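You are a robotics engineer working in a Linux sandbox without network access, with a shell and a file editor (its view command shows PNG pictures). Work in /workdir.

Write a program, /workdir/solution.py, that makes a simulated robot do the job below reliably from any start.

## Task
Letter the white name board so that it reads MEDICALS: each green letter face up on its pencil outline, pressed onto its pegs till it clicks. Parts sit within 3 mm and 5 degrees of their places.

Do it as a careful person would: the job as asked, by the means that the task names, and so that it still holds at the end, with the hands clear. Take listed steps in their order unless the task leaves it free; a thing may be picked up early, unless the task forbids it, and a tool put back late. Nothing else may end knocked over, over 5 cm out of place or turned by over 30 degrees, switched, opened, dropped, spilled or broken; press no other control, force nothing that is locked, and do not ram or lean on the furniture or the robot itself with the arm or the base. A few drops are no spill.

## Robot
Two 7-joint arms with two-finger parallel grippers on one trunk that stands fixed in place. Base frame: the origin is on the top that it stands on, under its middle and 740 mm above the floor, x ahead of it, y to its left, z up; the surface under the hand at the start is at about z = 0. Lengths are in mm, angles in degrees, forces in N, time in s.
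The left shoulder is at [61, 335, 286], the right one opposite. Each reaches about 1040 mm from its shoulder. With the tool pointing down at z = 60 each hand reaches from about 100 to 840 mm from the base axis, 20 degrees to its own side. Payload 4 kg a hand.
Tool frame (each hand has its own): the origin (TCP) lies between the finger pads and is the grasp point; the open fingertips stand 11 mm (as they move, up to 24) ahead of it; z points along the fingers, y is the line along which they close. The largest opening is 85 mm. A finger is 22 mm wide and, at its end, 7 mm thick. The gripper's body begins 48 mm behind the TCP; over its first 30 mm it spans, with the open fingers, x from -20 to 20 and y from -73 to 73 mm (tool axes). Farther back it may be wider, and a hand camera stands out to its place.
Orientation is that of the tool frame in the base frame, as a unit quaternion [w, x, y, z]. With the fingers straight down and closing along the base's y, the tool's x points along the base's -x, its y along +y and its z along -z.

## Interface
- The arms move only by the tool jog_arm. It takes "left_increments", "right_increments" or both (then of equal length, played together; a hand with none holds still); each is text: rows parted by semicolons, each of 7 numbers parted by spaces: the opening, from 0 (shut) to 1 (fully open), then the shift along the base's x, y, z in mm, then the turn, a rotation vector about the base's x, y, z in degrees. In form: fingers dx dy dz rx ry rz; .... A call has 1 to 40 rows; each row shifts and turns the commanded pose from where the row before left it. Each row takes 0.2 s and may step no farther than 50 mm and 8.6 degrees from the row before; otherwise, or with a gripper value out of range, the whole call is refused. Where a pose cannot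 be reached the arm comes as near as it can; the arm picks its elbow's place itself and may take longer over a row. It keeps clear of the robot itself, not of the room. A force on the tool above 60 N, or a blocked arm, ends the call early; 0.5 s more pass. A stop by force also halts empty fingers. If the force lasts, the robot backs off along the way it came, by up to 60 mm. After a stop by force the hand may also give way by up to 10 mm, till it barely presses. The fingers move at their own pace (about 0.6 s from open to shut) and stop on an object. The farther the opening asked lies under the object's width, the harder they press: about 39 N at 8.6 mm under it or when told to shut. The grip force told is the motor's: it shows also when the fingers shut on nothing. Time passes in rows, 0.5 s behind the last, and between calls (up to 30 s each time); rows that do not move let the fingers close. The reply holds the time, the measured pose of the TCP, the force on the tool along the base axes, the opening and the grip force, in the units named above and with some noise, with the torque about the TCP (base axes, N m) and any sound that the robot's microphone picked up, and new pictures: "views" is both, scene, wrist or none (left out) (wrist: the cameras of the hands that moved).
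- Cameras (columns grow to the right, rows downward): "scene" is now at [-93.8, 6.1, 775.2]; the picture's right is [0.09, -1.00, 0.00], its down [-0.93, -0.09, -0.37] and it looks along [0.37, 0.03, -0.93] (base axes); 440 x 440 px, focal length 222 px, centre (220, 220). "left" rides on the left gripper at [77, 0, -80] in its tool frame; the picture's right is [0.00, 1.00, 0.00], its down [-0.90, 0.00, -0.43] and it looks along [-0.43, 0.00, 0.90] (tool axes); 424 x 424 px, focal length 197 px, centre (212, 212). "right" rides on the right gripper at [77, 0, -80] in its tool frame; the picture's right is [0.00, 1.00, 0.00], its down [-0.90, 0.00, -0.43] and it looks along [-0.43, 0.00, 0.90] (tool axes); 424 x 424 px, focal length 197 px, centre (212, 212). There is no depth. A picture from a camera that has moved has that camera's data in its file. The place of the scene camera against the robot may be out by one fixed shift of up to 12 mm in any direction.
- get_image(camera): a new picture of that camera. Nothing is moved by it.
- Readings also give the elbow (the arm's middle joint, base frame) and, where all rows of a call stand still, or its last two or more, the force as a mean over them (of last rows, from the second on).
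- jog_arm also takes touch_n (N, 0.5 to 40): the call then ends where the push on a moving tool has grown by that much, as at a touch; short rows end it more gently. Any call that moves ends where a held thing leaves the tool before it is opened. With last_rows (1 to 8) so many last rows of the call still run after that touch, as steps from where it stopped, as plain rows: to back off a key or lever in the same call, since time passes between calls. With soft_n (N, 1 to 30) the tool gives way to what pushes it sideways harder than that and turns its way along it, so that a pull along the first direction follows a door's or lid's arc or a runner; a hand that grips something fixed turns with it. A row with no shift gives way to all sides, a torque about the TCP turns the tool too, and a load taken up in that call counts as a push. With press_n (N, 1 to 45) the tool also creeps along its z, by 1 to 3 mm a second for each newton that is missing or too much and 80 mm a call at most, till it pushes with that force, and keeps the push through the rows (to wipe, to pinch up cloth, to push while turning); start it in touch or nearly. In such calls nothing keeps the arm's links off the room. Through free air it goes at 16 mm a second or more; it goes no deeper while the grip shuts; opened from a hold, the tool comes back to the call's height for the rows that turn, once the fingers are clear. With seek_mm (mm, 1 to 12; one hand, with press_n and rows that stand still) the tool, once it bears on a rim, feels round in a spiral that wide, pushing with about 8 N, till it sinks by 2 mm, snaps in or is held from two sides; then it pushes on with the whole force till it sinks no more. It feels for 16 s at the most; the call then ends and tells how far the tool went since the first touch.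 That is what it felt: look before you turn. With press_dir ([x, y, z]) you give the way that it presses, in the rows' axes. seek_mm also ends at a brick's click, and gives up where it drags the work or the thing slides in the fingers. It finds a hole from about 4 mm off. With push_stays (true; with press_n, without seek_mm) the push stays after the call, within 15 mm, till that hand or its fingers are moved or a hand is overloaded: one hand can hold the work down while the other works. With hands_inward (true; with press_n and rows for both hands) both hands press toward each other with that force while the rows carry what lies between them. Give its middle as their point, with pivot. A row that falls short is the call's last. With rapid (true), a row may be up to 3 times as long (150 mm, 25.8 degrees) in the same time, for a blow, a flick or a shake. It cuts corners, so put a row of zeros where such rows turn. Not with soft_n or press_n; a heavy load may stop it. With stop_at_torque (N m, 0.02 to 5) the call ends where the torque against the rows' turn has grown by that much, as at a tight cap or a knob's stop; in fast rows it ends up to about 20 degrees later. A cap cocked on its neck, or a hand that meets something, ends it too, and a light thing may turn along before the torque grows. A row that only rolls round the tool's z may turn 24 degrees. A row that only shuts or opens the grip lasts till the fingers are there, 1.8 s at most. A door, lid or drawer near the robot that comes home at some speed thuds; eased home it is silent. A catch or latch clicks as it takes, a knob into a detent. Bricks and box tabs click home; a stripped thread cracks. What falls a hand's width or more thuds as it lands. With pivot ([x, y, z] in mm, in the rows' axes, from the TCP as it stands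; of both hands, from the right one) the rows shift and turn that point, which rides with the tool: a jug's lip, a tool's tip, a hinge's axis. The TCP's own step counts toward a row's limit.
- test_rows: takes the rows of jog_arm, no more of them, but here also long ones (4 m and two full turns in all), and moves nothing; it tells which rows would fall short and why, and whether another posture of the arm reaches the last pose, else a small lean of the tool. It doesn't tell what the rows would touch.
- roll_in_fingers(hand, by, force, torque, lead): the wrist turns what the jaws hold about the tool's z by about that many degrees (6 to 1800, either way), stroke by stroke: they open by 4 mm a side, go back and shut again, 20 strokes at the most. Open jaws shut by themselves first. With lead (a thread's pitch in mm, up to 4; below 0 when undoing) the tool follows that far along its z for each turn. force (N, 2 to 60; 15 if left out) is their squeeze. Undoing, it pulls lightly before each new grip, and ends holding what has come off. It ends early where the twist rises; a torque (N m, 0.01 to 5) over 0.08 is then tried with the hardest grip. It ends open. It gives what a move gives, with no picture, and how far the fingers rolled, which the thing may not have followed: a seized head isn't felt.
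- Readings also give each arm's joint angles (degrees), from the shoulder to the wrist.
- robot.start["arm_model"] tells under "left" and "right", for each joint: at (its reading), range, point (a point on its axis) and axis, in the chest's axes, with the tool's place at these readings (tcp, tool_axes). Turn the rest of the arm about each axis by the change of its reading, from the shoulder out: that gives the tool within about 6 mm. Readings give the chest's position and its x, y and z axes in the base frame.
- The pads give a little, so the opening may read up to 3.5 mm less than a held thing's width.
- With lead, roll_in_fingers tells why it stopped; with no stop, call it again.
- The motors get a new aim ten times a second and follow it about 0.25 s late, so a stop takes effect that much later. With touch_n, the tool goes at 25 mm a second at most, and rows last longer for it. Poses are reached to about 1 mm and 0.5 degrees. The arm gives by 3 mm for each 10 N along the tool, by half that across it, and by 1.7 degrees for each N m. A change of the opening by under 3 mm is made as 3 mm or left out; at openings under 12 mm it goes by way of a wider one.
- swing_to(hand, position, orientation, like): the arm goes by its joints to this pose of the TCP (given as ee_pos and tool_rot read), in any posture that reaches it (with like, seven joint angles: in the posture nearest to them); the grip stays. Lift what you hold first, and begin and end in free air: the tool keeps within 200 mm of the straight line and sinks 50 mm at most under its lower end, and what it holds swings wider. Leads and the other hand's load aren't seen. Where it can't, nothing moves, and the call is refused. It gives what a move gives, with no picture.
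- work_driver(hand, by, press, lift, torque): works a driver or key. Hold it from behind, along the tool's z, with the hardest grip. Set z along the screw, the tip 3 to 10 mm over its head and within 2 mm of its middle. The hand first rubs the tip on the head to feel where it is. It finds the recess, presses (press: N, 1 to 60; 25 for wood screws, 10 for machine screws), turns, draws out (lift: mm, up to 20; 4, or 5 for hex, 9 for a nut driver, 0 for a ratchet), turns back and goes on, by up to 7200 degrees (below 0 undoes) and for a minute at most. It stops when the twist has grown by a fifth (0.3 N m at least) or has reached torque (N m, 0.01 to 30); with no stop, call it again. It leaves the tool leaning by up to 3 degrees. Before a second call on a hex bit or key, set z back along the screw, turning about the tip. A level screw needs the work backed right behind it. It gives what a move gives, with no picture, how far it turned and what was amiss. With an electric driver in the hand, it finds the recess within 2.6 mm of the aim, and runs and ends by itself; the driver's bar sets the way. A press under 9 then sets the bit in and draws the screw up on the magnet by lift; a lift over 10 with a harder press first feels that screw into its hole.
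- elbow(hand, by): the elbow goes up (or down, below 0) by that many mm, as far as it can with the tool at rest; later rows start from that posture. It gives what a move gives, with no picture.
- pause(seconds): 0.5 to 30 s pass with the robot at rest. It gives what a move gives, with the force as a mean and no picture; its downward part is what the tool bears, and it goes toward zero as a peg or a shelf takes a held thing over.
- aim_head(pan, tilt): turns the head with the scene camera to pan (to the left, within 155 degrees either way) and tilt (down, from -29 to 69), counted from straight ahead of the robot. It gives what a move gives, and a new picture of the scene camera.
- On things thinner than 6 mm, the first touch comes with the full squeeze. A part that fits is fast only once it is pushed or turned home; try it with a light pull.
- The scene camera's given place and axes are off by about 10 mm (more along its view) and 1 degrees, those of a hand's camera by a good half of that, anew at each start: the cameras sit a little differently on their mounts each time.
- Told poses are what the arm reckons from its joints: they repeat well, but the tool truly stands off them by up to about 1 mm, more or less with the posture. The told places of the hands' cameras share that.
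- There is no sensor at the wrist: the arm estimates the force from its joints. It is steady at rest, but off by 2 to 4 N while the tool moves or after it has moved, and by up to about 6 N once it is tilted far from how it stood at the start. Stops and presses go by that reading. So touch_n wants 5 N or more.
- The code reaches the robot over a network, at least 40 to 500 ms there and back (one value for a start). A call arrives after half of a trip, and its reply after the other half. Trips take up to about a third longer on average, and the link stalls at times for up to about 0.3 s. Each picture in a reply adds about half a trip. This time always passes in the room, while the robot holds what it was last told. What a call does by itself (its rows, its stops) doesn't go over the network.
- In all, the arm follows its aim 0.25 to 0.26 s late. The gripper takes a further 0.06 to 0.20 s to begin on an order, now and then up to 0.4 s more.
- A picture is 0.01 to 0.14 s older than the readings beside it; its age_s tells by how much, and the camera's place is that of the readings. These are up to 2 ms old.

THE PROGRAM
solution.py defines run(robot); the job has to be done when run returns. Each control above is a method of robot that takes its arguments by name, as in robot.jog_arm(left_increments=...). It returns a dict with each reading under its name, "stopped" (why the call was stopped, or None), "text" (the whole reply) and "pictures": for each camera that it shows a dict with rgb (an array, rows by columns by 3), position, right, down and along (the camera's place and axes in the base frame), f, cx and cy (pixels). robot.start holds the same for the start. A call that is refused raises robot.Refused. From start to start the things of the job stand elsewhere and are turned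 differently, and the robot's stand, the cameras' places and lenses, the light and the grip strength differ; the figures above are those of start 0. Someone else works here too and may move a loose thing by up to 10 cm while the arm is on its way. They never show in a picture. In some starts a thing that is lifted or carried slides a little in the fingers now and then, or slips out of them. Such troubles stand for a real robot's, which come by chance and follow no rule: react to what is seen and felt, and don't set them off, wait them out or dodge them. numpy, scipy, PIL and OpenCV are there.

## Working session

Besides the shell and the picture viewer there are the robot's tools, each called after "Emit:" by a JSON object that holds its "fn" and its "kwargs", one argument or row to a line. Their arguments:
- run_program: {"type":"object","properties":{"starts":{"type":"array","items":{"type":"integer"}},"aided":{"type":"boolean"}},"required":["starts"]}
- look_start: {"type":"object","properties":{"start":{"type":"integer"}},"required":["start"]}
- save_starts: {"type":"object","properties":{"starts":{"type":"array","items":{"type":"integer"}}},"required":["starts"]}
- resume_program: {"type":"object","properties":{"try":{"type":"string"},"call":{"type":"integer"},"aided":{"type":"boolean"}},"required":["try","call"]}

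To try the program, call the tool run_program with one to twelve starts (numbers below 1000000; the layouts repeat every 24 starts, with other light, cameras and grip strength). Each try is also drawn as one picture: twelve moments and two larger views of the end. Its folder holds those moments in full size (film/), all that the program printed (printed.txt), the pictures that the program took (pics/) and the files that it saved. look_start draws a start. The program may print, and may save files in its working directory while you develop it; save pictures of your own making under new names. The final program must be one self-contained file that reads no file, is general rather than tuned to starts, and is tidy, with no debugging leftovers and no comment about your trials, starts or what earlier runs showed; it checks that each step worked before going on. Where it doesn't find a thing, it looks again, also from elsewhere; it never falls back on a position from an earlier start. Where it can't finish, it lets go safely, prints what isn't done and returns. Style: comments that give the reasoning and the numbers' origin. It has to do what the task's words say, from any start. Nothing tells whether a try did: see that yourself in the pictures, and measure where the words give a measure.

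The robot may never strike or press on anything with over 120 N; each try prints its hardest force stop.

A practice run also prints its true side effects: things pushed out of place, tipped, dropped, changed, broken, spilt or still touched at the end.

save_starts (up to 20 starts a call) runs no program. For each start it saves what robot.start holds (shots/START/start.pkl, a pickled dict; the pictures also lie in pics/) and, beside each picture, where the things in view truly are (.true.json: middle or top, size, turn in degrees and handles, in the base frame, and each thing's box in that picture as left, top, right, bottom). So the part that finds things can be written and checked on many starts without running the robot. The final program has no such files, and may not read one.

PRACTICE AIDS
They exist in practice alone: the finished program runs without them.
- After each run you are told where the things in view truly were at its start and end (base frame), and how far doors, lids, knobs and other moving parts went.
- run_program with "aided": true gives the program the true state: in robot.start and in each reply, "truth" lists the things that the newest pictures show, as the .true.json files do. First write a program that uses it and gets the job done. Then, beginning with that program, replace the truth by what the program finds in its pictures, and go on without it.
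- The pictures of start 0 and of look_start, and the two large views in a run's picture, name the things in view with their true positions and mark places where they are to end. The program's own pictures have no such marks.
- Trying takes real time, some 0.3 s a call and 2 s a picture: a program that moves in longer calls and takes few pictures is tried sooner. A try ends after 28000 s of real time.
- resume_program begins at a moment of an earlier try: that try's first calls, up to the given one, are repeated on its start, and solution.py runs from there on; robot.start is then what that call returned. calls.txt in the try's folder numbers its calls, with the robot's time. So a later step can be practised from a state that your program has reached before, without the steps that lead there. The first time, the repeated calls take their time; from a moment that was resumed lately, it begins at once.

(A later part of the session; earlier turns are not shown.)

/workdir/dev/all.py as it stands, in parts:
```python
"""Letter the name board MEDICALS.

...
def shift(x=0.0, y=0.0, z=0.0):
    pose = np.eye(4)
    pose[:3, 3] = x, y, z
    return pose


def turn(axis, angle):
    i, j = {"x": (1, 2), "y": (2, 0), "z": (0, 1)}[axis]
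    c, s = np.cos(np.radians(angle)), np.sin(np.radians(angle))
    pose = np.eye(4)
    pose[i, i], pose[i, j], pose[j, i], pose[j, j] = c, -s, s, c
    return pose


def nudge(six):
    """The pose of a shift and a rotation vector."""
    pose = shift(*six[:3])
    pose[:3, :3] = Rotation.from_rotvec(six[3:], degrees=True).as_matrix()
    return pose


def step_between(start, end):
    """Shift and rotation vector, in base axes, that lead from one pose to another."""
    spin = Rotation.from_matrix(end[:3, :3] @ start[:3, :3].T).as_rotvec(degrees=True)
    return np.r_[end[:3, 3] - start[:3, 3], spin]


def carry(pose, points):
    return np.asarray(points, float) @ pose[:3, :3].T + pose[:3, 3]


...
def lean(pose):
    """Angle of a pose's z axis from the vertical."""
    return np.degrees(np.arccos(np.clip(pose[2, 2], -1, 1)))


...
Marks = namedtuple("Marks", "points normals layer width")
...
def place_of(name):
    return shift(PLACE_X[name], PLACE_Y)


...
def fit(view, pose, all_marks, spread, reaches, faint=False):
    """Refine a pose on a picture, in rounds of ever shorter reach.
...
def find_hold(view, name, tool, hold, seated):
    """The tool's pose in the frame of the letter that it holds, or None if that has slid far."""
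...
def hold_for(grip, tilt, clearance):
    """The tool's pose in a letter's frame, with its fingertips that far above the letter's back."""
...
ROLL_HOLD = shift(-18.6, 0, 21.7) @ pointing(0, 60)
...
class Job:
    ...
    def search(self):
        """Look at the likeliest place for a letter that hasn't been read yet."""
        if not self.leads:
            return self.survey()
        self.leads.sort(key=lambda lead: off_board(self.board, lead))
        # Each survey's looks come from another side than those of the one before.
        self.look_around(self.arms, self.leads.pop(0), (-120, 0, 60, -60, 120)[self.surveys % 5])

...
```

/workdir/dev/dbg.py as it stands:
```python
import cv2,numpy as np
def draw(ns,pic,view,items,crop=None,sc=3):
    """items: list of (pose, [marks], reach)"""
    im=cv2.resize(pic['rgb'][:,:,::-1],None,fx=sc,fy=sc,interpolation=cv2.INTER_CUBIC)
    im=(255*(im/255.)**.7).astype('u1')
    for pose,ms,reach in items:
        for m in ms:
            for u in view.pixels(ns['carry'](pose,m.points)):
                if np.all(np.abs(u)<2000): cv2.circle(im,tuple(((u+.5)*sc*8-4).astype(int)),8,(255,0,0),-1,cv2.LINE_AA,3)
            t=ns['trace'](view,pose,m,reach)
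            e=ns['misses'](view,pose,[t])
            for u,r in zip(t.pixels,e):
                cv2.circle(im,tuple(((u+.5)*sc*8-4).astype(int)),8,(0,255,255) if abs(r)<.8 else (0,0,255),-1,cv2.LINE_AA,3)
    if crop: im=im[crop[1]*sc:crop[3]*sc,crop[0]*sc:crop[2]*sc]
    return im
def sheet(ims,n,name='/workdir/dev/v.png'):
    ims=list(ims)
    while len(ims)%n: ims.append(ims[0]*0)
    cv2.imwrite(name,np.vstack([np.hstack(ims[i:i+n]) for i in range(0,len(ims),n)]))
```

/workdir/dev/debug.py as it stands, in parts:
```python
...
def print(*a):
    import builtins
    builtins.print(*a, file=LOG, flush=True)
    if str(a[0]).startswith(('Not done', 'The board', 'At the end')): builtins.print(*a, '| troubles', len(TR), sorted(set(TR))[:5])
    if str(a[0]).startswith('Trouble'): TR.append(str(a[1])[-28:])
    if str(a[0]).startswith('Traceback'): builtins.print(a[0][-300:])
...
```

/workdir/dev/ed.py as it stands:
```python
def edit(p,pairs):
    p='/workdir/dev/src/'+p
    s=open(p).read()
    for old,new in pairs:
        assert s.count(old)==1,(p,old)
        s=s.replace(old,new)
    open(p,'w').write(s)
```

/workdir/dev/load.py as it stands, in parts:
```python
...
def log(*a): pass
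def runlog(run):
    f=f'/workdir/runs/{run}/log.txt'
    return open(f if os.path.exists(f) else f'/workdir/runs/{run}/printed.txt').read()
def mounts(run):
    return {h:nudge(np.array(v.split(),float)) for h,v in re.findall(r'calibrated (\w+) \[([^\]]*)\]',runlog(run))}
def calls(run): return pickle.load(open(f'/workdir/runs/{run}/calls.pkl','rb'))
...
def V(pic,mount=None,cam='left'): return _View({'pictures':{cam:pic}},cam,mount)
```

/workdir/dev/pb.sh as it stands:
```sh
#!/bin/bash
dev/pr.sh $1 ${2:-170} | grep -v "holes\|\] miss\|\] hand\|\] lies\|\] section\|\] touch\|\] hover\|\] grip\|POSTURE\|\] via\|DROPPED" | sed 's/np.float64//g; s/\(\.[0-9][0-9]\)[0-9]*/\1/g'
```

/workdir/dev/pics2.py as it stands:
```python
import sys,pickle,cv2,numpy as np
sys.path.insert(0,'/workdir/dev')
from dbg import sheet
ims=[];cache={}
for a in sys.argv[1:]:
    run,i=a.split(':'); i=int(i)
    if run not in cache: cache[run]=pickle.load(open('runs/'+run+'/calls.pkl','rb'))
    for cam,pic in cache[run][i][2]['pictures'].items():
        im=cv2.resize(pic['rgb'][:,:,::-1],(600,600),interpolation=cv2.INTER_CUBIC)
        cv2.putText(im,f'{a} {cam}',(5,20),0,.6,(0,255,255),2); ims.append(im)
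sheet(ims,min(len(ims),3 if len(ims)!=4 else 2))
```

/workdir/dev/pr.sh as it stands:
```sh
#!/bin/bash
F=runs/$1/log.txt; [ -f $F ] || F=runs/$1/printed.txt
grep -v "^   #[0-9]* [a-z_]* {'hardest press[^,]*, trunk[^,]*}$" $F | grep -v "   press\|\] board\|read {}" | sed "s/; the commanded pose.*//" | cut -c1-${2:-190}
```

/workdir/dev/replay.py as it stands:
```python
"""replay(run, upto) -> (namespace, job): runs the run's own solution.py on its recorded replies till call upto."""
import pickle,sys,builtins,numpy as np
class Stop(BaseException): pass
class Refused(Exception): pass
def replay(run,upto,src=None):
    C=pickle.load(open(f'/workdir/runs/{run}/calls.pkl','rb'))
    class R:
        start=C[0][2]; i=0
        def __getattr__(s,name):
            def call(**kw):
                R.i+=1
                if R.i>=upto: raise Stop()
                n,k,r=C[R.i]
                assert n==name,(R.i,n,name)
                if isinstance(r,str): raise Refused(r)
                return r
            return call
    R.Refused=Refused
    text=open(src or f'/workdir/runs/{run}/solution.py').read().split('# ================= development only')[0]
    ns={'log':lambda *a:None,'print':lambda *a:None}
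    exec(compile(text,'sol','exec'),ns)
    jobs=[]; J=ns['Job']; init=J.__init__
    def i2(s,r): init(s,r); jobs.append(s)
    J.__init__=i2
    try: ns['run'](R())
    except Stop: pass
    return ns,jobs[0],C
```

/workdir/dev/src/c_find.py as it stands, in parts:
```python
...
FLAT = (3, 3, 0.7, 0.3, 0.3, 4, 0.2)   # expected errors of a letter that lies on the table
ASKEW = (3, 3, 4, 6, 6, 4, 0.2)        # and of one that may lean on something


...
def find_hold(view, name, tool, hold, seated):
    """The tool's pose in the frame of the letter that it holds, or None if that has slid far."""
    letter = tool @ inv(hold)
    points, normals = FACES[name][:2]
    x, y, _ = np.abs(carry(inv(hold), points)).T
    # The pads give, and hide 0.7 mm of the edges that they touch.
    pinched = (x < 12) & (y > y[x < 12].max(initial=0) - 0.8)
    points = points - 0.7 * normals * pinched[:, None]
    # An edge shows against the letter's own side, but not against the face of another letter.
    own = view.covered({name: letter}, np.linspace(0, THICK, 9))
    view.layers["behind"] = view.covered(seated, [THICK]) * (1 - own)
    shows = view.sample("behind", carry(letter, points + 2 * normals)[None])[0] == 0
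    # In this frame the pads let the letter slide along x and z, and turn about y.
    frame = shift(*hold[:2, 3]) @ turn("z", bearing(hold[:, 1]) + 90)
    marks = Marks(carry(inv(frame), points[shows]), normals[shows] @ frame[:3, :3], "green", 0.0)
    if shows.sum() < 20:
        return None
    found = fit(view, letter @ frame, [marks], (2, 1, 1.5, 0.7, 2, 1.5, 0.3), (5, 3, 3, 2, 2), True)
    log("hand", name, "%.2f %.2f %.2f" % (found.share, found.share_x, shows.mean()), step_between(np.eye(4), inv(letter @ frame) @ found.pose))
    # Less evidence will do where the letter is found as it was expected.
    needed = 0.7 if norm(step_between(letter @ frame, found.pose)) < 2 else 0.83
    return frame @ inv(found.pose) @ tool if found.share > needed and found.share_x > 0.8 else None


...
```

View /workdir/dev/v.png

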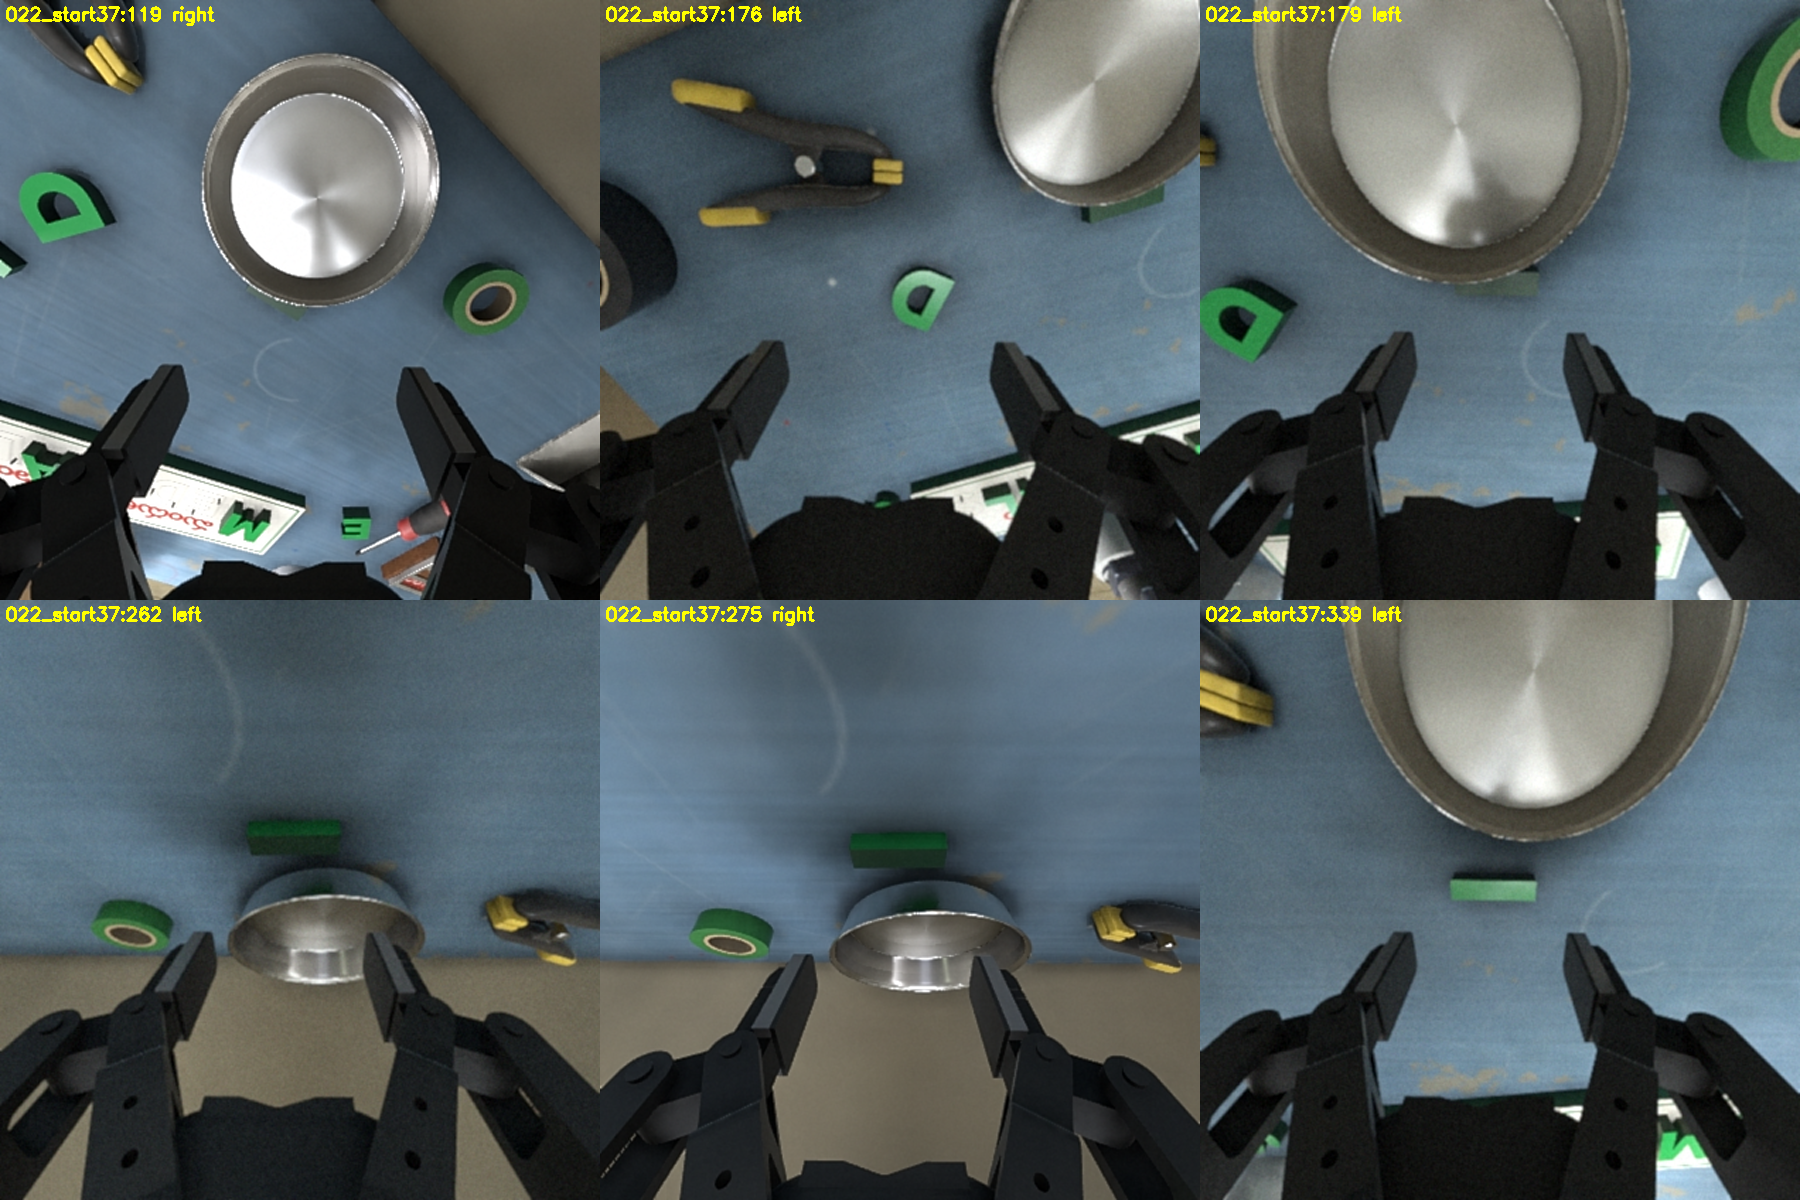

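```bash
cd /workdir; cat > /tmp/q.py <<'E'
exec(open('dev/load.py').read())
C=calls('022_start37')
for i in range(339,367):
    n,kw,r=C[i]
    t=[t for t in r.get('truth') or [] if t['name']=='letter i']
    print(i,n,r.get('left_ee_pos'),r.get('left_contact_force'),r.get('left_grip_width'),r.get('stopped') and r['stopped'][:30],[(x['centre'],x['yaw'],x['tilt']) for x in t])
E
python3 /tmp/q.py; python3 dev/pics2.py 022_start37:344 022_start37:346 022_start37:348 022_start37:351 022_start37:363 022_start37:366
```

```text
339 get_image None None None None [([477.0, 50.0, 8.0], -1.0, 0)]
340 jog_arm [474.9, 50.2, 23.1] [-0.9, -2.1, 1.0] 65.2 None [([477.0, 50.0, 8.0], -1.0, 0)]
341 jog_arm [475.0, 50.2, 23.1] [-0.9, -2.1, 1.0] 54.0 None [([477.0, 51.0, 8.0], -1.0, 0)]
342 jog_arm [475.9, 49.9, 95.3] [1.4, -0.9, 0.1] 54.0 None [([477.0, 50.0, 80.0], -1.0, 0)]
343 swing_to [187.4, 9.0, 95.6] [3.4, -1.0, -0.2] 54.0 None [([188.0, 8.0, 80.0], -81.0, 0)]
344 get_image None None None None [([188.0, 8.0, 80.0], -81.0, 0)]
345 jog_arm [187.6, 12.5, 51.3] [2.2, -0.6, 0.2] 54.0 None [([188.0, 11.0, 36.0], -81.0, 0)]
346 get_image None None None None [([188.0, 11.0, 36.0], -81.0, 0)]
347 jog_arm [188.6, 11.8, 51.4] [0.5, 0.5, -1.1] 54.0 None [([189.0, 10.0, 36.0], -81.0, 3)]
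348 get_image None None None None [([189.0, 10.0, 36.0], -81.0, 3)]
349 jog_arm [186.9, 7.5, 76.1] [-0.1, 0.6, -0.5] 54.0 None [([188.0, 5.0, 61.0], -82.0, 4)]
350 jog_arm [186.8, 7.6, 58.0] [1.6, 0.5, -0.2] 54.0 None [([188.0, 5.0, 43.0], -82.0, 4)]
351 get_image None None None None [([188.0, 5.0, 43.0], -82.0, 4)]
352 jog_arm [186.5, 6.5, 59.8] [1.7, -0.8, -0.8] 54.0 None [([187.0, 4.0, 45.0], -82.0, 5)]
353 jog_arm [186.2, 6.9, 48.6] [0.0, -0.6, 2.5] 54.0 None [([187.0, 4.0, 34.0], -82.0, 5)]
354 jog_arm [186.2, 6.8, 48.5] [-1.0, 0.4, 8.5] 54.0 None [([187.0, 4.0, 34.0], -82.0, 5)]
355 jog_arm [186.2, 6.8, 48.5] [-1.3, 1.4, 13.3] 54.0 None [([187.0, 4.0, 34.0], -82.0, 5)]
356 jog_arm [186.2, 6.7, 48.5] [-1.6, 2.4, 18.3] 54.0 None [([187.0, 4.0, 34.0], -82.0, 5)]
357 jog_arm [186.4, 5.9, 47.2] [-1.2, 1.7, 19.5] 54.0 None [([187.0, 3.0, 33.0], -82.0, 1)]
358 jog_arm [186.5, 5.3, 46.1] [-1.0, 0.7, 20.0] 54.0 None [([187.0, 3.0, 33.0], -82.0, 5)]
359 jog_arm [186.7, 4.9, 43.3] [0.0, -1.1, 20.7] 54.0 None [([188.0, 1.0, 31.0], -82.0, 16)]
360 jog_arm [186.5, 5.4, 43.5] [0.2, -0.6, 3.0] 54.0 None [([187.0, 2.0, 31.0], -82.0, 16)]
361 jog_arm [186.6, 5.2, 43.4] [0.2, -0.7, 1.1] 60.5 None [([189.0, 1.0, 28.0], -81.0, 47)]
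362 jog_arm [186.4, 5.5, 95.6] [-0.3, -2.3, -1.1] 60.5 None [([189.0, 1.0, 28.0], -81.0, 47)]
363 get_image None None None None [([189.0, 1.0, 28.0], -81.0, 47)]
364 swing_to [198.0, -18.4, 164.5] [-0.2, 0.2, -0.1] 60.5 None [([189.0, 1.0, 28.0], -81.0, 47)]
365 jog_arm [197.9, -17.3, 163.4] [-0.2, 0.2, 0.4] 85.1 None [([189.0, 1.0, 28.0], -81.0, 47)]
366 get_image None None None None [([189.0, 1.0, 28.0], -81.0, 47)]
```

View /workdir/dev/v.png

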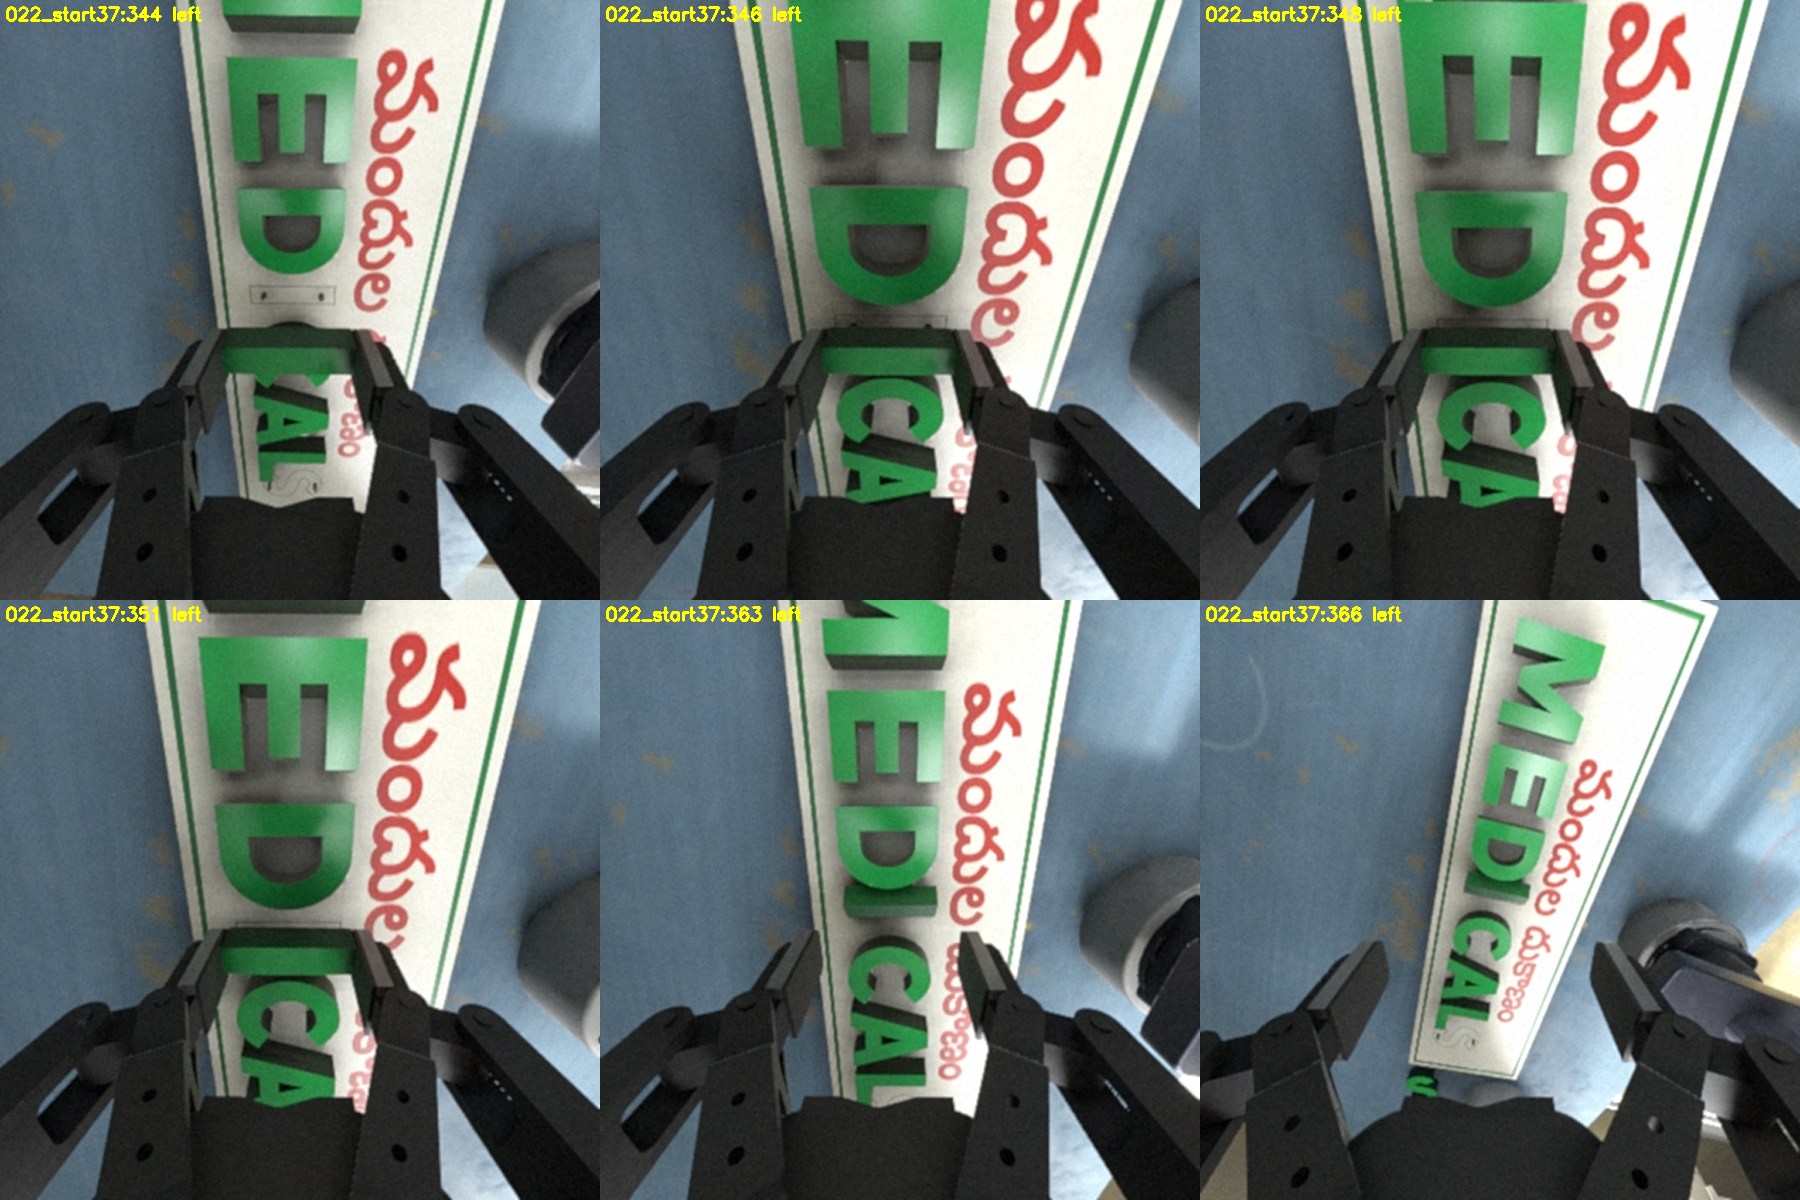

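```bash
cd /workdir; cat dev/t24.py; cat dev/dbg.py; grep -h "\] hand I" runs/01[3-9]*/log.txt runs/02*/log.txt | sed 's/\[[0-9]* t[0-9]*\] hand I//; s/[][]//g' | awk '{d=sqrt($4*$4+$6*$6); if(d>1.5) print $0, d}' ; grep -h "\] hand I" runs/01[3-9]*/log.txt runs/02*/log.txt | wc -l
```

```text
exec(open('dev/load.py').read())
D=pickle.load(open('dev/hands.pkl','rb'))
rng=np.random.default_rng(1)
f0=fit; rec=[]
def fit(*a):
    r=f0(*a); rec.append(r); return r
G=[];B=[];S=[]
for run,i,pic,mount,name,tool,hold,seated in D:
    v=V(pic,mount)
    h=find_hold(v,name,tool,hold,seated); r=rec[-1]
    d=step_between(tool@inv(hold),tool@inv(h)) if h is not None else np.zeros(6)
    G.append((r.share,r.share_x))
    if r.share<.8 or r.share_x<.85: print(run,i,name,'%.2f %.2f'%(r.share,r.share_x),d)
    if h is None: continue
    for k in range(4):
        big=k>=2
        p=(rng.choice([-1,1])*rng.uniform(7,16) if big else rng.normal()*2,0,rng.normal()*1.5,0,rng.normal()*(8 if big else 4),0)
        h2=find_hold(v,name,tool,h@nudge(p),seated); r=rec[-1]
        e=step_between(tool@inv(h),tool@inv(h2)) if h2 is not None else None
        if e is None: (B if big else S).append((0,0,0))
        else: (B if big else S).append((1,norm(e[:2]),norm(e[3:])))
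        if e is not None and (norm(e[:2])>2.5 or norm(e[3:])>6): print('   WRONG',run,i,name,np.array(p),e,'%.2f %.2f'%(r.share,r.share_x))
G=np.array(G);B=np.array(B);S=np.array(S)
print('share',np.percentile(G[:,0],[2,10,50]),'share_x',np.percentile(G[:,1],[2,10,50]))
print('small: accepted',S[:,0].mean(),'err',np.percentile(S[S[:,0]>0,1:],[50,90,99],axis=0).T)
print('big: accepted',B[:,0].mean(),'err',np.percentile(B[B[:,0]>0,1:],[50,90,99],axis=0).T)
import cv2,numpy as np
def draw(ns,pic,view,items,crop=None,sc=3):
    """items: list of (pose, [marks], reach)"""
    im=cv2.resize(pic['rgb'][:,:,::-1],None,fx=sc,fy=sc,interpolation=cv2.INTER_CUBIC)
    im=(255*(im/255.)**.7).astype('u1')
    for pose,ms,reach in items:
        for m in ms:
            for u in view.pixels(ns['carry'](pose,m.points)):
                if np.all(np.abs(u)<2000): cv2.circle(im,tuple(((u+.5)*sc*8-4).astype(int)),8,(255,0,0),-1,cv2.LINE_AA,3)
            t=ns['trace'](view,pose,m,reach)
            e=ns['misses'](view,pose,[t])
            for u,r in zip(t.pixels,e):
                cv2.circle(im,tuple(((u+.5)*sc*8-4).astype(int)),8,(0,255,255) if abs(r)<.8 else (0,0,255),-1,cv2.LINE_AA,3)
    if crop: im=im[crop[1]*sc:crop[3]*sc,crop[0]*sc:crop[2]*sc]
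    return im
def sheet(ims,n,name='/workdir/dev/v.png'):
    ims=list(ims)
    while len(ims)%n: ims.append(ims[0]*0)
    cv2.imwrite(name,np.vstack([np.hstack(ims[i:i+n]) for i in range(0,len(ims),n)]))
 1.00 0.97 0.54  2.48 -0.81  1.15  0.02  0.34 -0.27 2.73366
 0.96 0.96 1.00 -2.15 -0.52 -1.65 -0.11  1.41  0.14 2.71017
 1.00 0.97 0.55  1.61 -0.84  0.86  0.01 -0.24 -0.42 1.82529
 1.00 0.98 0.93 -1.91  0.16 -1.33  0.17  1.72 -0.07 2.32744
 0.99 0.97 1.00  1.52 -0.16  0.9   0.17 -0.38 -0.25 1.76647
 0.99 0.99 1.00  0.7   0.41  1.67  0.03 -1.13  0.15 1.81077
 0.99 0.97 1.00 -1.52 -0.14 -0.52  0.14  1.4   0.38 1.60649
 1.00 0.99 1.00  1.06  0.42  1.36 -0.04 -0.48 -0.11 1.7243
 1.00 0.97 0.54  0.81 -1.33  1.48 -0.13  0.07 -0.45 1.68716
 1.00 0.99 1.00 -1.76 -0.14 -1.2  -0.04  1.94 -0.23 2.13016
 1.00 0.98 0.82 -1.4   0.08 -1.02  0.1   0.94  0.04 1.73217
 0.99 0.99 1.00  0.29  0.39  1.48  0.1  -0.75 -0.32 1.50814
 0.99 0.97 1.00 -0.91  1.06  1.62  0.09 -0.32  0.06 1.85809
 1.00 0.99 1.00 -1.42  1.09  0.96  0.12 -1.15  0.06 1.71406
 1.00 0.99 1.00 -1.14  0.15 -1.18 -0.01  1.46  0.19 1.64073
 0.96 0.99 1.00  1.94 -0.33 -0.85  0.13 -0.97  0.18 2.11804
 1.00 0.99 1.00 -1.4  -0.24 -0.75  0.21  0.98 -0.32 1.58824
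 1.00 0.99 1.00  0.84 -0.75  1.58 -0.08 -0.88 -0.16 1.78941
 0.90 0.94 1.00  0.94  0.07  1.25 -0.06  0.31  0.12 1.564
 0.96 0.99 1.00  1.11  1.75 -1.86  0.08 -0.7  -0.17 2.16603
 0.96 0.95 0.85 -1.72  0.64 -1.63 -0.13  2.63  0.16 2.36966
 0.96 0.99 1.00  3.93 -1.21 -6.86  0.01 -0.62 -0.15 7.90598
 1.00 0.99 1.00 -1.59 -1.38  0.29 -0.13 -0.94  0.5  1.61623
 1.00 0.99 1.00  0.74  0.69 -1.69 -0.07 -0.82  0.01 1.84491
 0.97 0.99 1.00 -5.02  1.72 -6.36 -0.19  1.36  0.23 8.10247
 0.99 0.99 1.00 -0.85  1.24 -1.42 -0.15  0.53  0.22 1.65496
 0.96 0.99 1.00  2.01 -1.05 -3.28 -0.07 -0.55  0.1  3.84688
 1.00 0.99 1.00 -2.19  0.52  3.13  0.12  0.45 -0.24 3.82008
 0.88 0.93 1.00 -0.76  0.15  1.37  0.02  0.43  0.61 1.56668
 1.00 0.99 1.00  1.79 -0.85  0.61  0.01  0.71 -0.21 1.89108
 1.00 0.99 1.00 -0.58 -0.06  2.51 -0.22 -0.95 -0.08 2.57614
 0.92 0.90 0.93  1.57 -0.31  1.01 -0.13 -0.1  -0.3  1.86682
96
```

```bash
cd /workdir; cat > dev/t41.py <<'E'
# real slides in the fingers: truth centre in tool frame while held
exec(open('dev/load.py').read())
def tp(r,h):
    P=shift(*r[h+'_ee_pos']); P[:3,:3]=Rotation.from_quat(np.roll(r[h+'_tool_rot'],-1)).as_matrix(); return P
n=0
for run in sorted(os.listdir('runs')):
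    if run<'011' or not os.path.exists(f'runs/{run}/calls.pkl'): continue
    ref={}
    for i,(name,kw,r) in enumerate(calls(run)):
        if not isinstance(r,dict) or 'left_ee_pos' not in r: continue
        for h in ('left','right'):
            if not(r[h+'_finger_force']>8 and r[h+'_grip_width']>8): ref.pop(h,None); continue
            P=tp(r,h)
            for t in r.get('truth') or []:
                if t['name'].startswith('letter') and norm(P[:3,3]-t['centre'])<45:
                    c=carry(inv(P),t['centre'])
                    if h not in ref: ref[h]=(t['name'],c); n+=1
                    elif ref[h][0]==t['name'] and abs(r[h+'_contact_force'][2])<5 and P[2,3]>50:
                        d=c-ref[h][1]
                        if norm(d)>2.2: print(run,i,name,t['name'],d,t['tilt'],round(lean(P@turn('x',180)))); ref[h]=(t['name'],c)
print(n)
E
python3 dev/t41.py
```

```text
011_start32 106 swing_to letter c [ 3.75 -0.11  1.2 ] 6 0
012_start25 135 swing_to letter m [ 0.02 -0.51  4.6 ] 3 0
012_start25 210 swing_to letter c [-2.65  0.2   0.91] 8 0
012_start25 213 jog_arm letter c [-1.23 -0.76  1.7 ] 4 7
012_start25 219 jog_arm letter c [-2.17  0.84  0.94] 3 12
012_start27 84 swing_to letter d [ 1.99 -0.91  4.77] 5 0
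012_start32 113 swing_to letter d [ 9.88 -0.15  2.21] 3 0
012_start33 110 jog_arm letter s [-0.75  0.76  2.28] 0 2
012_start33 146 swing_to letter i [-0.98  0.3  -2.1 ] 0 0
012_start33 184 swing_to letter i [-0.33  0.18 -3.8 ] 0 0
012_start33 234 jog_arm letter m [-0.51  0.02  3.3 ] 1 0
013_start30 20 swing_to letter s [ 3.29 -0.07  4.8 ] 7 0
013_start34 87 jog_arm letter s [-1.74 -0.07  1.55] 1 2
013_start34 163 jog_arm letter l [0.17 0.13 3.8 ] 3 0
013_start42 68 swing_to letter m [-1.48 -2.88  0.21] 0 0
013_start42 94 swing_to letter e [ 2.06  2.72 -0.6 ] 0 0
018_start49 120 swing_to letter e [0.88 0.3  2.5 ] 1 0
018_start57 160 swing_to letter m [ 0.06 -0.55  4.5 ] 2 0
018_start67 137 jog_arm letter s [1.05 0.21 2.12] 0 3
018_start71 152 jog_arm letter e [ 1.97  0.98 -0.33] 1 10
018_start71 182 swing_to letter i [ 2.61  1.71 -0.72] 1 60
020_start57 695 swing_to letter m [0.27 0.41 3.2 ] 1 0
020_start57 806 jog_arm letter a [ 0.13  0.29 -2.19] 178 21
022_start31 229 jog_arm letter i [ 0.69 -0.42 -4.12] 179 2
022_start37 324 swing_to letter i [ 0.82 -1.97  0.65] 1 60
022_start72 238 jog_arm letter d [-1.97  0.97  0.2 ] 1 9
022_start73 40 swing_to letter m [-1.08  0.3   5.61] 3 0
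022_start73 91 jog_arm letter e [ 0.93  0.91 10.74] 7 5
022_start74 112 swing_to letter d [-3.87 -0.04  1.12] 2 0
515
```

```bash
cd /workdir; cat dev/mkhand.py; grep -n "3.93 -1.21" runs/0*/log.txt;  grep -n "2.01 -1.05 -3.28" runs/0*/log.txt
```

```text
exec(open('dev/load.py').read())
import replay as rp, builtins
out=pickle.load(open('dev/hands.pkl','rb')) if os.path.exists('dev/hands.pkl') else []
for run in sys.argv[1:]:
    C=calls(run)
    idx={id(p['rgb']):i for i,(n,k,r) in enumerate(C) if isinstance(r,dict) for p in r.get('pictures',{}).values()}
    text=open(f'runs/{run}/solution.py').read().split('# ================= development only')[0]
    text=text.replace('''    letter = tool @ inv(hold)
''','''    letter = tool @ inv(hold)
    HOOK(view,name,tool,hold,seated)
''',1).replace('class View:','class View0:').replace('def trace(','''class View(View0):
    def __init__(s,p,m=np.eye(4)): View0.__init__(s,p,m); s.pic=p
import builtins
HOOK=builtins.HOOK
def trace(''',1)
    def hook(v,name,tool,hold,seated):
        i=[i for i,(n,k,r) in enumerate(C) if n=='get_image' and np.array_equal(list(r['pictures'].values())[0]['rgb'],v.pic['rgb'])][0]
        out.append((run,i,v.pic,v.mount.copy(),name,tool.copy(),hold.copy(),dict(seated)))
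    builtins.HOOK=hook
    open('/tmp/s%s.py'%run,'w').write(text)
    try: rp.replay(run,len(C),'/tmp/s%s.py'%run)
    except AssertionError as e: print(run,'diverged',e)
    print(run,len(out))
pickle.dump(out,open('dev/hands.pkl','wb'))
runs/022_start31/log.txt:695:[711 t1828] hand I 0.96 0.99 1.00 [ 3.93 -1.21 -6.86  0.01 -0.62 -0.15]
runs/022_start74/log.txt:350:[270 t623] hand I 0.96 0.99 1.00 [ 2.01 -1.05 -3.28 -0.07 -0.55  0.1 ]
```

```bash
cd /workdir; cat > dev/mkhand2.py <<'E'
# in-hand views with planned hold and true centre, from the logs
exec(open('dev/load.py').read())
def tp(r,h):
    P=shift(*r[h+'_ee_pos']); P[:3,:3]=Rotation.from_quat(np.roll(r[h+'_tool_rot'],-1)).as_matrix(); return P
out=[]
for run in sorted(os.listdir('runs')):
    if run<'013' or not os.path.exists(f'runs/{run}/log.txt'): continue
    C=calls(run); M={}; plan=None; hz=0
    for line in runlog(run).replace('np.float64','').split('\n'):
        m=re.search(r'calibrated (\w+) \[([^\]]*)\]',line)
        if m: M[m[1]]=nudge(np.array(m[2].split(),float))
        m=re.search(r'PLAN (\w) (\w+) \S+ (Grip\(.*\)) (True|False) tilt (-?\d+)',line)
        if m: plan=(m[1],m[2],eval(m[3],{'Grip':Grip,'inf':np.inf}),m[4]=='True',int(m[5])); k=0
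        m=re.match(r'\[(\d+) t\d+\] grip',line)
        if m: gi=int(m[1])
        m=re.match(r'\[(\d+) t\d+\] hand (\w)',line)
        if m:
            i=int(m[1]); name,h,grip,seat,tilt=plan
            j=i
            while 'left_ee_pos' not in C[j][2]: j-=1
            tool=tp(C[j][2],h); T={}
            for q in C[:i+1]:
                if isinstance(q[2],dict): T.update({t['name']:t for t in q[2].get('truth') or []})
            if 'letter '+name.lower() not in T: continue
            if tp(C[gi][2],h)[2,3]>36: continue
            if tilt==60 and not seat and name=='I': hold=ROLL_HOLD
            elif seat:
                hold=min([hold_for(grip,t,3.0) for t in (tilt,-tilt)],key=lambda H:abs(lean(tp(C[gi][2],h)@inv(H))))
            else: continue
            b=T['name board']; board=shift(*b['centre'][:2],18)@turn('z',b['yaw'])
            L={k_[7:].upper():t for k_,t in T.items() if k_.startswith('letter')}
            seated={n:board@place_of(n) for n,t in L.items() if n!=name and norm(np.subtract(t['centre'],carry(board@place_of(n),(0,0,8))))<4}
            out.append((run,i,k,C[i][2]['pictures'][h],M[h],name,tool,hold,seated,L[name])); k+=1
pickle.dump(out,open('dev/hands2.pkl','wb')); print(len(out),sum(o[5]=='I' for o in out))
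E
python3 dev/mkhand2.py
cat > dev/t42.py <<'E'
exec(open('dev/load.py').read())
D=pickle.load(open('dev/hands2.pkl','rb'))
which=sys.argv[1]; E=[];E0=[]; h=None
for run,i,k,pic,mount,name,tool,hold,seated,t in D:
    if name not in which: continue
    prev=hold if k==0 or h is None else h
    h=find_hold(V(pic,mount),name,tool,prev,seated)
    e0=carry(inv(hold)@np.eye(4),(0,0,8))-carry(inv(tool),t['centre'])
    if h is None: print(run,i,k,name,'none',e0); continue
    R=tool[:3,:3]
    e=R@(carry(inv(h),(0,0,8))-carry(inv(tool),t['centre'])); e0=R@e0
    E.append((norm(e[:2]),abs(e[2]))); E0.append((norm(e0[:2]),abs(e0[2])))
    if norm(e)>2.6 or norm(e0)>3: print(run,i,k,name,'fit',e,'planned',e0,'roll' if hold is ROLL_HOLD or abs(hold[2,2])<.6 else '')
print(len(E),'fit',np.percentile(E,[50,90,98,100],axis=0).T,'planned',np.percentile(E0,[50,90,98,100],axis=0).T,sep='\n')
E
python3 dev/t42.py I
```

```text
596 94
013_start42 189 0 I none [ 0.24 -0.4  -0.85]
013_start42 207 0 I fit [ 0.83 -2.55  1.58] planned [-0.46 -3.3   0.05] 
013_start42 210 1 I fit [ 0.61 -3.85  0.47] planned [-0.82 -3.29  0.15] 
013_start50 232 0 I fit [-1.1  -2.52 -0.89] planned [-0.77 -1.52 -1.05] 
018_start69 87 1 I fit [ 0.18 -2.39  2.56] planned [-0.07 -0.76  0.15] 
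018_start70 89 0 I fit [ 1.86 -0.7  -2.26] planned [ 0.07 -0.79 -1.04] roll
018_start71 183 0 I fit [2.57 1.68 0.75] planned [1.09 0.67 1.13] roll
018_start71 197 0 I fit [2.11 1.49 0.45] planned [0.7  1.24 0.55] 
018_start71 199 1 I fit [ 2.89  1.44 -0.31] planned [ 1.13  0.87 -0.05] 
022_start31 711 0 I fit [ 4.29  0.69 -6.95] planned [ 0.55 -0.83 -0.29] roll
022_start37 348 2 I fit [-0.6   5.47 -5.24] planned [-0.34  0.98  0.07] 
022_start37 351 3 I fit [-0.17  6.6  -6.69] planned [-1.1   1.54 -0.31] 
022_start74 270 0 I fit [ 2.21  1.32 -4.92] planned [ 0.05  0.85 -1.8 ] roll
93
fit
[[1.11 2.54 4.53 6.61]
 [0.8  1.57 5.47 6.95]]
planned
[[0.76 1.43 2.59 3.39]
 [0.25 1.12 1.8  1.85]]
```

```bash
cd /workdir; python3 dev/t42.py MEDCALS | tail -22; cat > /tmp/e.py <<'E'
exec(open('/workdir/dev/ed.py').read())
edit('c_find.py',[('''    marks = Marks(carry(inv(frame), points[shows]), normals[shows] @ frame[:3, :3], "green", 0.0)
    if shows.sum() < 20:
        return None
    found = fit(view, letter @ frame, [marks], (2, 1, 1.5, 0.7, 2, 1.5, 0.3), (5, 3, 3, 2, 2), True)
    log("hand", name, "%.2f %.2f %.2f" % (found.share, found.share_x, shows.mean()), step_between(np.eye(4), inv(letter @ frame) @ found.pose))
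    # Less evidence will do where the letter is found as it was expected.
    needed = 0.7 if norm(step_between(letter @ frame, found.pose)) < 2 else 0.83
    return frame @ inv(found.pose) @ tool if found.share > needed and found.share_x > 0.8 else None
''','''    expected = letter @ frame
    if (shows & ~pinched).sum() < 20:
        return None
    # The pinched edges lie in shade and are easily misplaced, which would put the letter farther
    # off. They count only where the others show that it has slid, and that takes more evidence.
    for used, needed, most in ((shows & ~pinched, 0.7, 2.5), (shows, 0.83, np.inf)):
        marks = Marks(carry(inv(frame), points[used]), normals[used] @ frame[:3, :3], "green", 0.0)
        found = fit(view, expected, [marks], HELD, (5, 3, 3, 2, 2), faint=True)
        log("hand", name, "%.2f %.2f %.2f" % (found.share, found.share_x, shows.mean()), step_between(np.eye(4), inv(letter @ frame) @ found.pose))
        if found.share > needed and found.share_x > 0.8 and norm(step_between(expected, found.pose)) < most:
            return frame @ inv(found.pose) @ tool
    return None
'''),
('''ASKEW = (3, 3, 4, 6, 6, 4, 0.2)        # and of one that may lean on something
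''','''ASKEW = (3, 3, 4, 6, 6, 4, 0.2)        # of one that may lean on something
HELD = (2, 1, 1.5, 0.7, 2, 1.5, 0.3)   # and of one between the pads
''')])
E
python3 /tmp/e.py; python3 dev/t42.py I;  python3 dev/t42.py MEDCALS | tail -22
```

```text
018_start71 51 1 L fit [ 2.47  1.03 -0.59] planned [ 0.67 -0.46 -0.47] 
018_start71 53 2 L fit [2.53 1.23 0.36] planned [0.8  0.05 0.34] 
018_start71 151 0 E fit [ 2.29  1.3  -0.3 ] planned [ 0.83 -0.77 -0.45] 
018_start71 153 1 E fit [ 2.2   1.6  -0.22] planned [ 0.96 -0.25  0.05] 
020_start57 412 0 A none [ 0.3  -0.48 -0.23]
020_start57 454 0 A none [ 0.03 -0.53 -0.53]
020_start57 659 1 L fit [-2.01 -1.59 -0.66] planned [-0.29  0.31  0.05] 
020_start57 841 0 A none [-0.49  0.87  0.23]
020_start57 850 2 A none [-0.93  0.13  0.07]
020_start57 1088 0 A none [ 0.38  0.21 -1.01]
022_start73 41 0 M fit [0.05 0.4  0.12] planned [-0.24 -0.49  5.58] 
022_start73 43 1 M fit [ 0.21  1.17 -0.32] planned [0.95 0.22 4.61] 
022_start74 113 0 D fit [0.13 0.57 0.81] planned [0.17 4.07 1.15] 
022_start74 115 1 D fit [0.44 0.41 0.33] planned [0.45 4.06 0.98] 
022_start74 157 1 L fit [-0.84 -3.05  2.8 ] planned [ 0.09 -0.05 -0.22] 
491
fit
[[0.85 1.76 2.65 3.9 ]
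 [0.36 0.85 1.29 2.8 ]]
planned
[[0.71 1.52 2.66 4.08]
 [0.27 0.87 2.05 5.58]]
013_start42 189 0 I none [ 0.24 -0.4  -0.85]
013_start42 207 0 I fit [-0.47 -3.58  0.39] planned [-0.46 -3.3   0.05] 
013_start42 210 1 I fit [-0.85 -3.54  0.69] planned [-0.82 -3.29  0.15] 
93
fit
[[0.77 1.41 2.63 3.64]
 [0.41 1.11 1.71 1.9 ]]
planned
[[0.76 1.43 2.59 3.39]
 [0.25 1.12 1.8  1.85]]
018_start71 53 2 L fit [2.84 0.59 1.05] planned [0.8  0.05 0.34] 
018_start71 151 0 E fit [ 2.29  1.3  -0.3 ] planned [ 0.83 -0.77 -0.45] 
018_start71 153 1 E fit [ 2.15  1.73 -0.34] planned [ 0.96 -0.25  0.05] 
020_start57 412 0 A none [ 0.3  -0.48 -0.23]
020_start57 454 0 A none [ 0.03 -0.53 -0.53]
020_start57 659 1 L fit [-2.05 -1.63 -0.7 ] planned [-0.29  0.31  0.05] 
020_start57 841 0 A none [-0.49  0.87  0.23]
020_start57 850 2 A none [-0.93  0.13  0.07]
020_start57 1088 0 A none [ 0.38  0.21 -1.01]
022_start73 41 0 M fit [0.05 0.4  0.12] planned [-0.24 -0.49  5.58] 
022_start73 43 1 M fit [ 0.16  1.17 -0.38] planned [0.95 0.22 4.61] 
022_start74 113 0 D fit [0.13 0.57 0.81] planned [0.17 4.07 1.15] 
022_start74 115 1 D fit [0.45 0.66 0.61] planned [0.45 4.06 0.98] 
022_start74 160 2 L fit [ 0.47  2.29 -1.43] planned [-0.55 -0.36 -0.63] 
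022_start74 162 3 L fit [ 0.76  2.54 -1.19] planned [ 0.01 -0.26 -0.27] 
491
fit
[[0.9  1.8  2.71 4.16]
 [0.33 0.92 1.41 2.23]]
planned
[[0.71 1.52 2.66 4.08]
 [0.27 0.87 2.05 5.58]]
```

```bash
cd /workdir; python3 dev/t42.py MEDCALS | head -32;  dev/pr.sh 022_start74 | sed -n '/^\[154/,/^\[175/p'; python3 dev/pics2.py 022_start74:155 022_start74:157 022_start74:160 020_start57:412 020_start57:841 020_start57:1088
```

```text
013_start30 21 0 S fit [-0.45  1.37  0.38] planned [ 0.32 -3.58  4.65] 
013_start30 24 1 S fit [ 0.    1.16 -0.15] planned [ 0.69 -2.71  4.98] 
013_start34 165 0 L fit [ 1.58 -0.28  1.11] planned [1.09 0.4  3.5 ] 
013_start34 168 1 L fit [ 0.35 -0.52  0.99] planned [0.9  0.6  3.32] 
013_start42 21 0 A fit [ 0.43 -3.41  0.35] planned [-0.68 -2.67  0.14] 
013_start42 23 1 A fit [-0.57 -4.02  0.58] planned [-1.71 -3.3  -0.15] 
013_start42 49 0 S fit [ 0.66 -2.75  1.18] planned [-0.88 -3.48  1.15] 
013_start42 51 1 S fit [ 0.07 -2.91  0.27] planned [-1.22 -3.12  0.55] 
013_start42 69 0 M fit [-1.37 -2.32  0.32] planned [-0.2  -1.57 -0.12] 
013_start42 72 1 M fit [-2.14 -2.95  0.17] planned [-0.96 -2.46 -0.02] 
013_start42 95 0 E fit [ 0.38 -3.92 -0.45] planned [-0.65 -3.52 -0.45] 
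013_start42 97 1 E fit [ 0.4  -4.14 -0.33] planned [-0.68 -3.8  -0.11] 
018_start49 121 0 E fit [0.66 0.81 0.09] planned [0.07 1.   3.05] 
018_start59 118 1 L fit [ 0.25 -2.31  1.54] planned [-0.39 -0.41  0.39] 
018_start64 190 1 L fit [1.54 0.4  2.23] planned [0.12 1.4  0.38] 
018_start67 42 0 L none [380.67 176.18 -71.76]
018_start67 45 1 L none [299.7  -43.38 -73.62]
018_start67 58 0 L none [382.   173.95 -71.06]
018_start67 61 1 L none [343.45 -60.09 -70.86]
018_start67 96 0 L none [-381.57 -173.97  -72.03]
018_start67 99 1 L none [263.38 386.83 -73.56]
018_start71 51 1 L fit [ 2.91 -0.02  0.54] planned [ 0.67 -0.46 -0.47] 
018_start71 53 2 L fit [2.84 0.59 1.05] planned [0.8  0.05 0.34] 
018_start71 151 0 E fit [ 2.29  1.3  -0.3 ] planned [ 0.83 -0.77 -0.45] 
018_start71 153 1 E fit [ 2.15  1.73 -0.34] planned [ 0.96 -0.25  0.05] 
020_start57 412 0 A none [ 0.3  -0.48 -0.23]
020_start57 454 0 A none [ 0.03 -0.53 -0.53]
020_start57 659 1 L fit [-2.05 -1.63 -0.7 ] planned [-0.29  0.31  0.05] 
020_start57 841 0 A none [-0.49  0.87  0.23]
020_start57 850 2 A none [-0.93  0.13  0.07]
020_start57 1088 0 A none [ 0.38  0.21 -1.01]
022_start73 41 0 M fit [0.05 0.4  0.12] planned [-0.24 -0.49  5.58] 
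```

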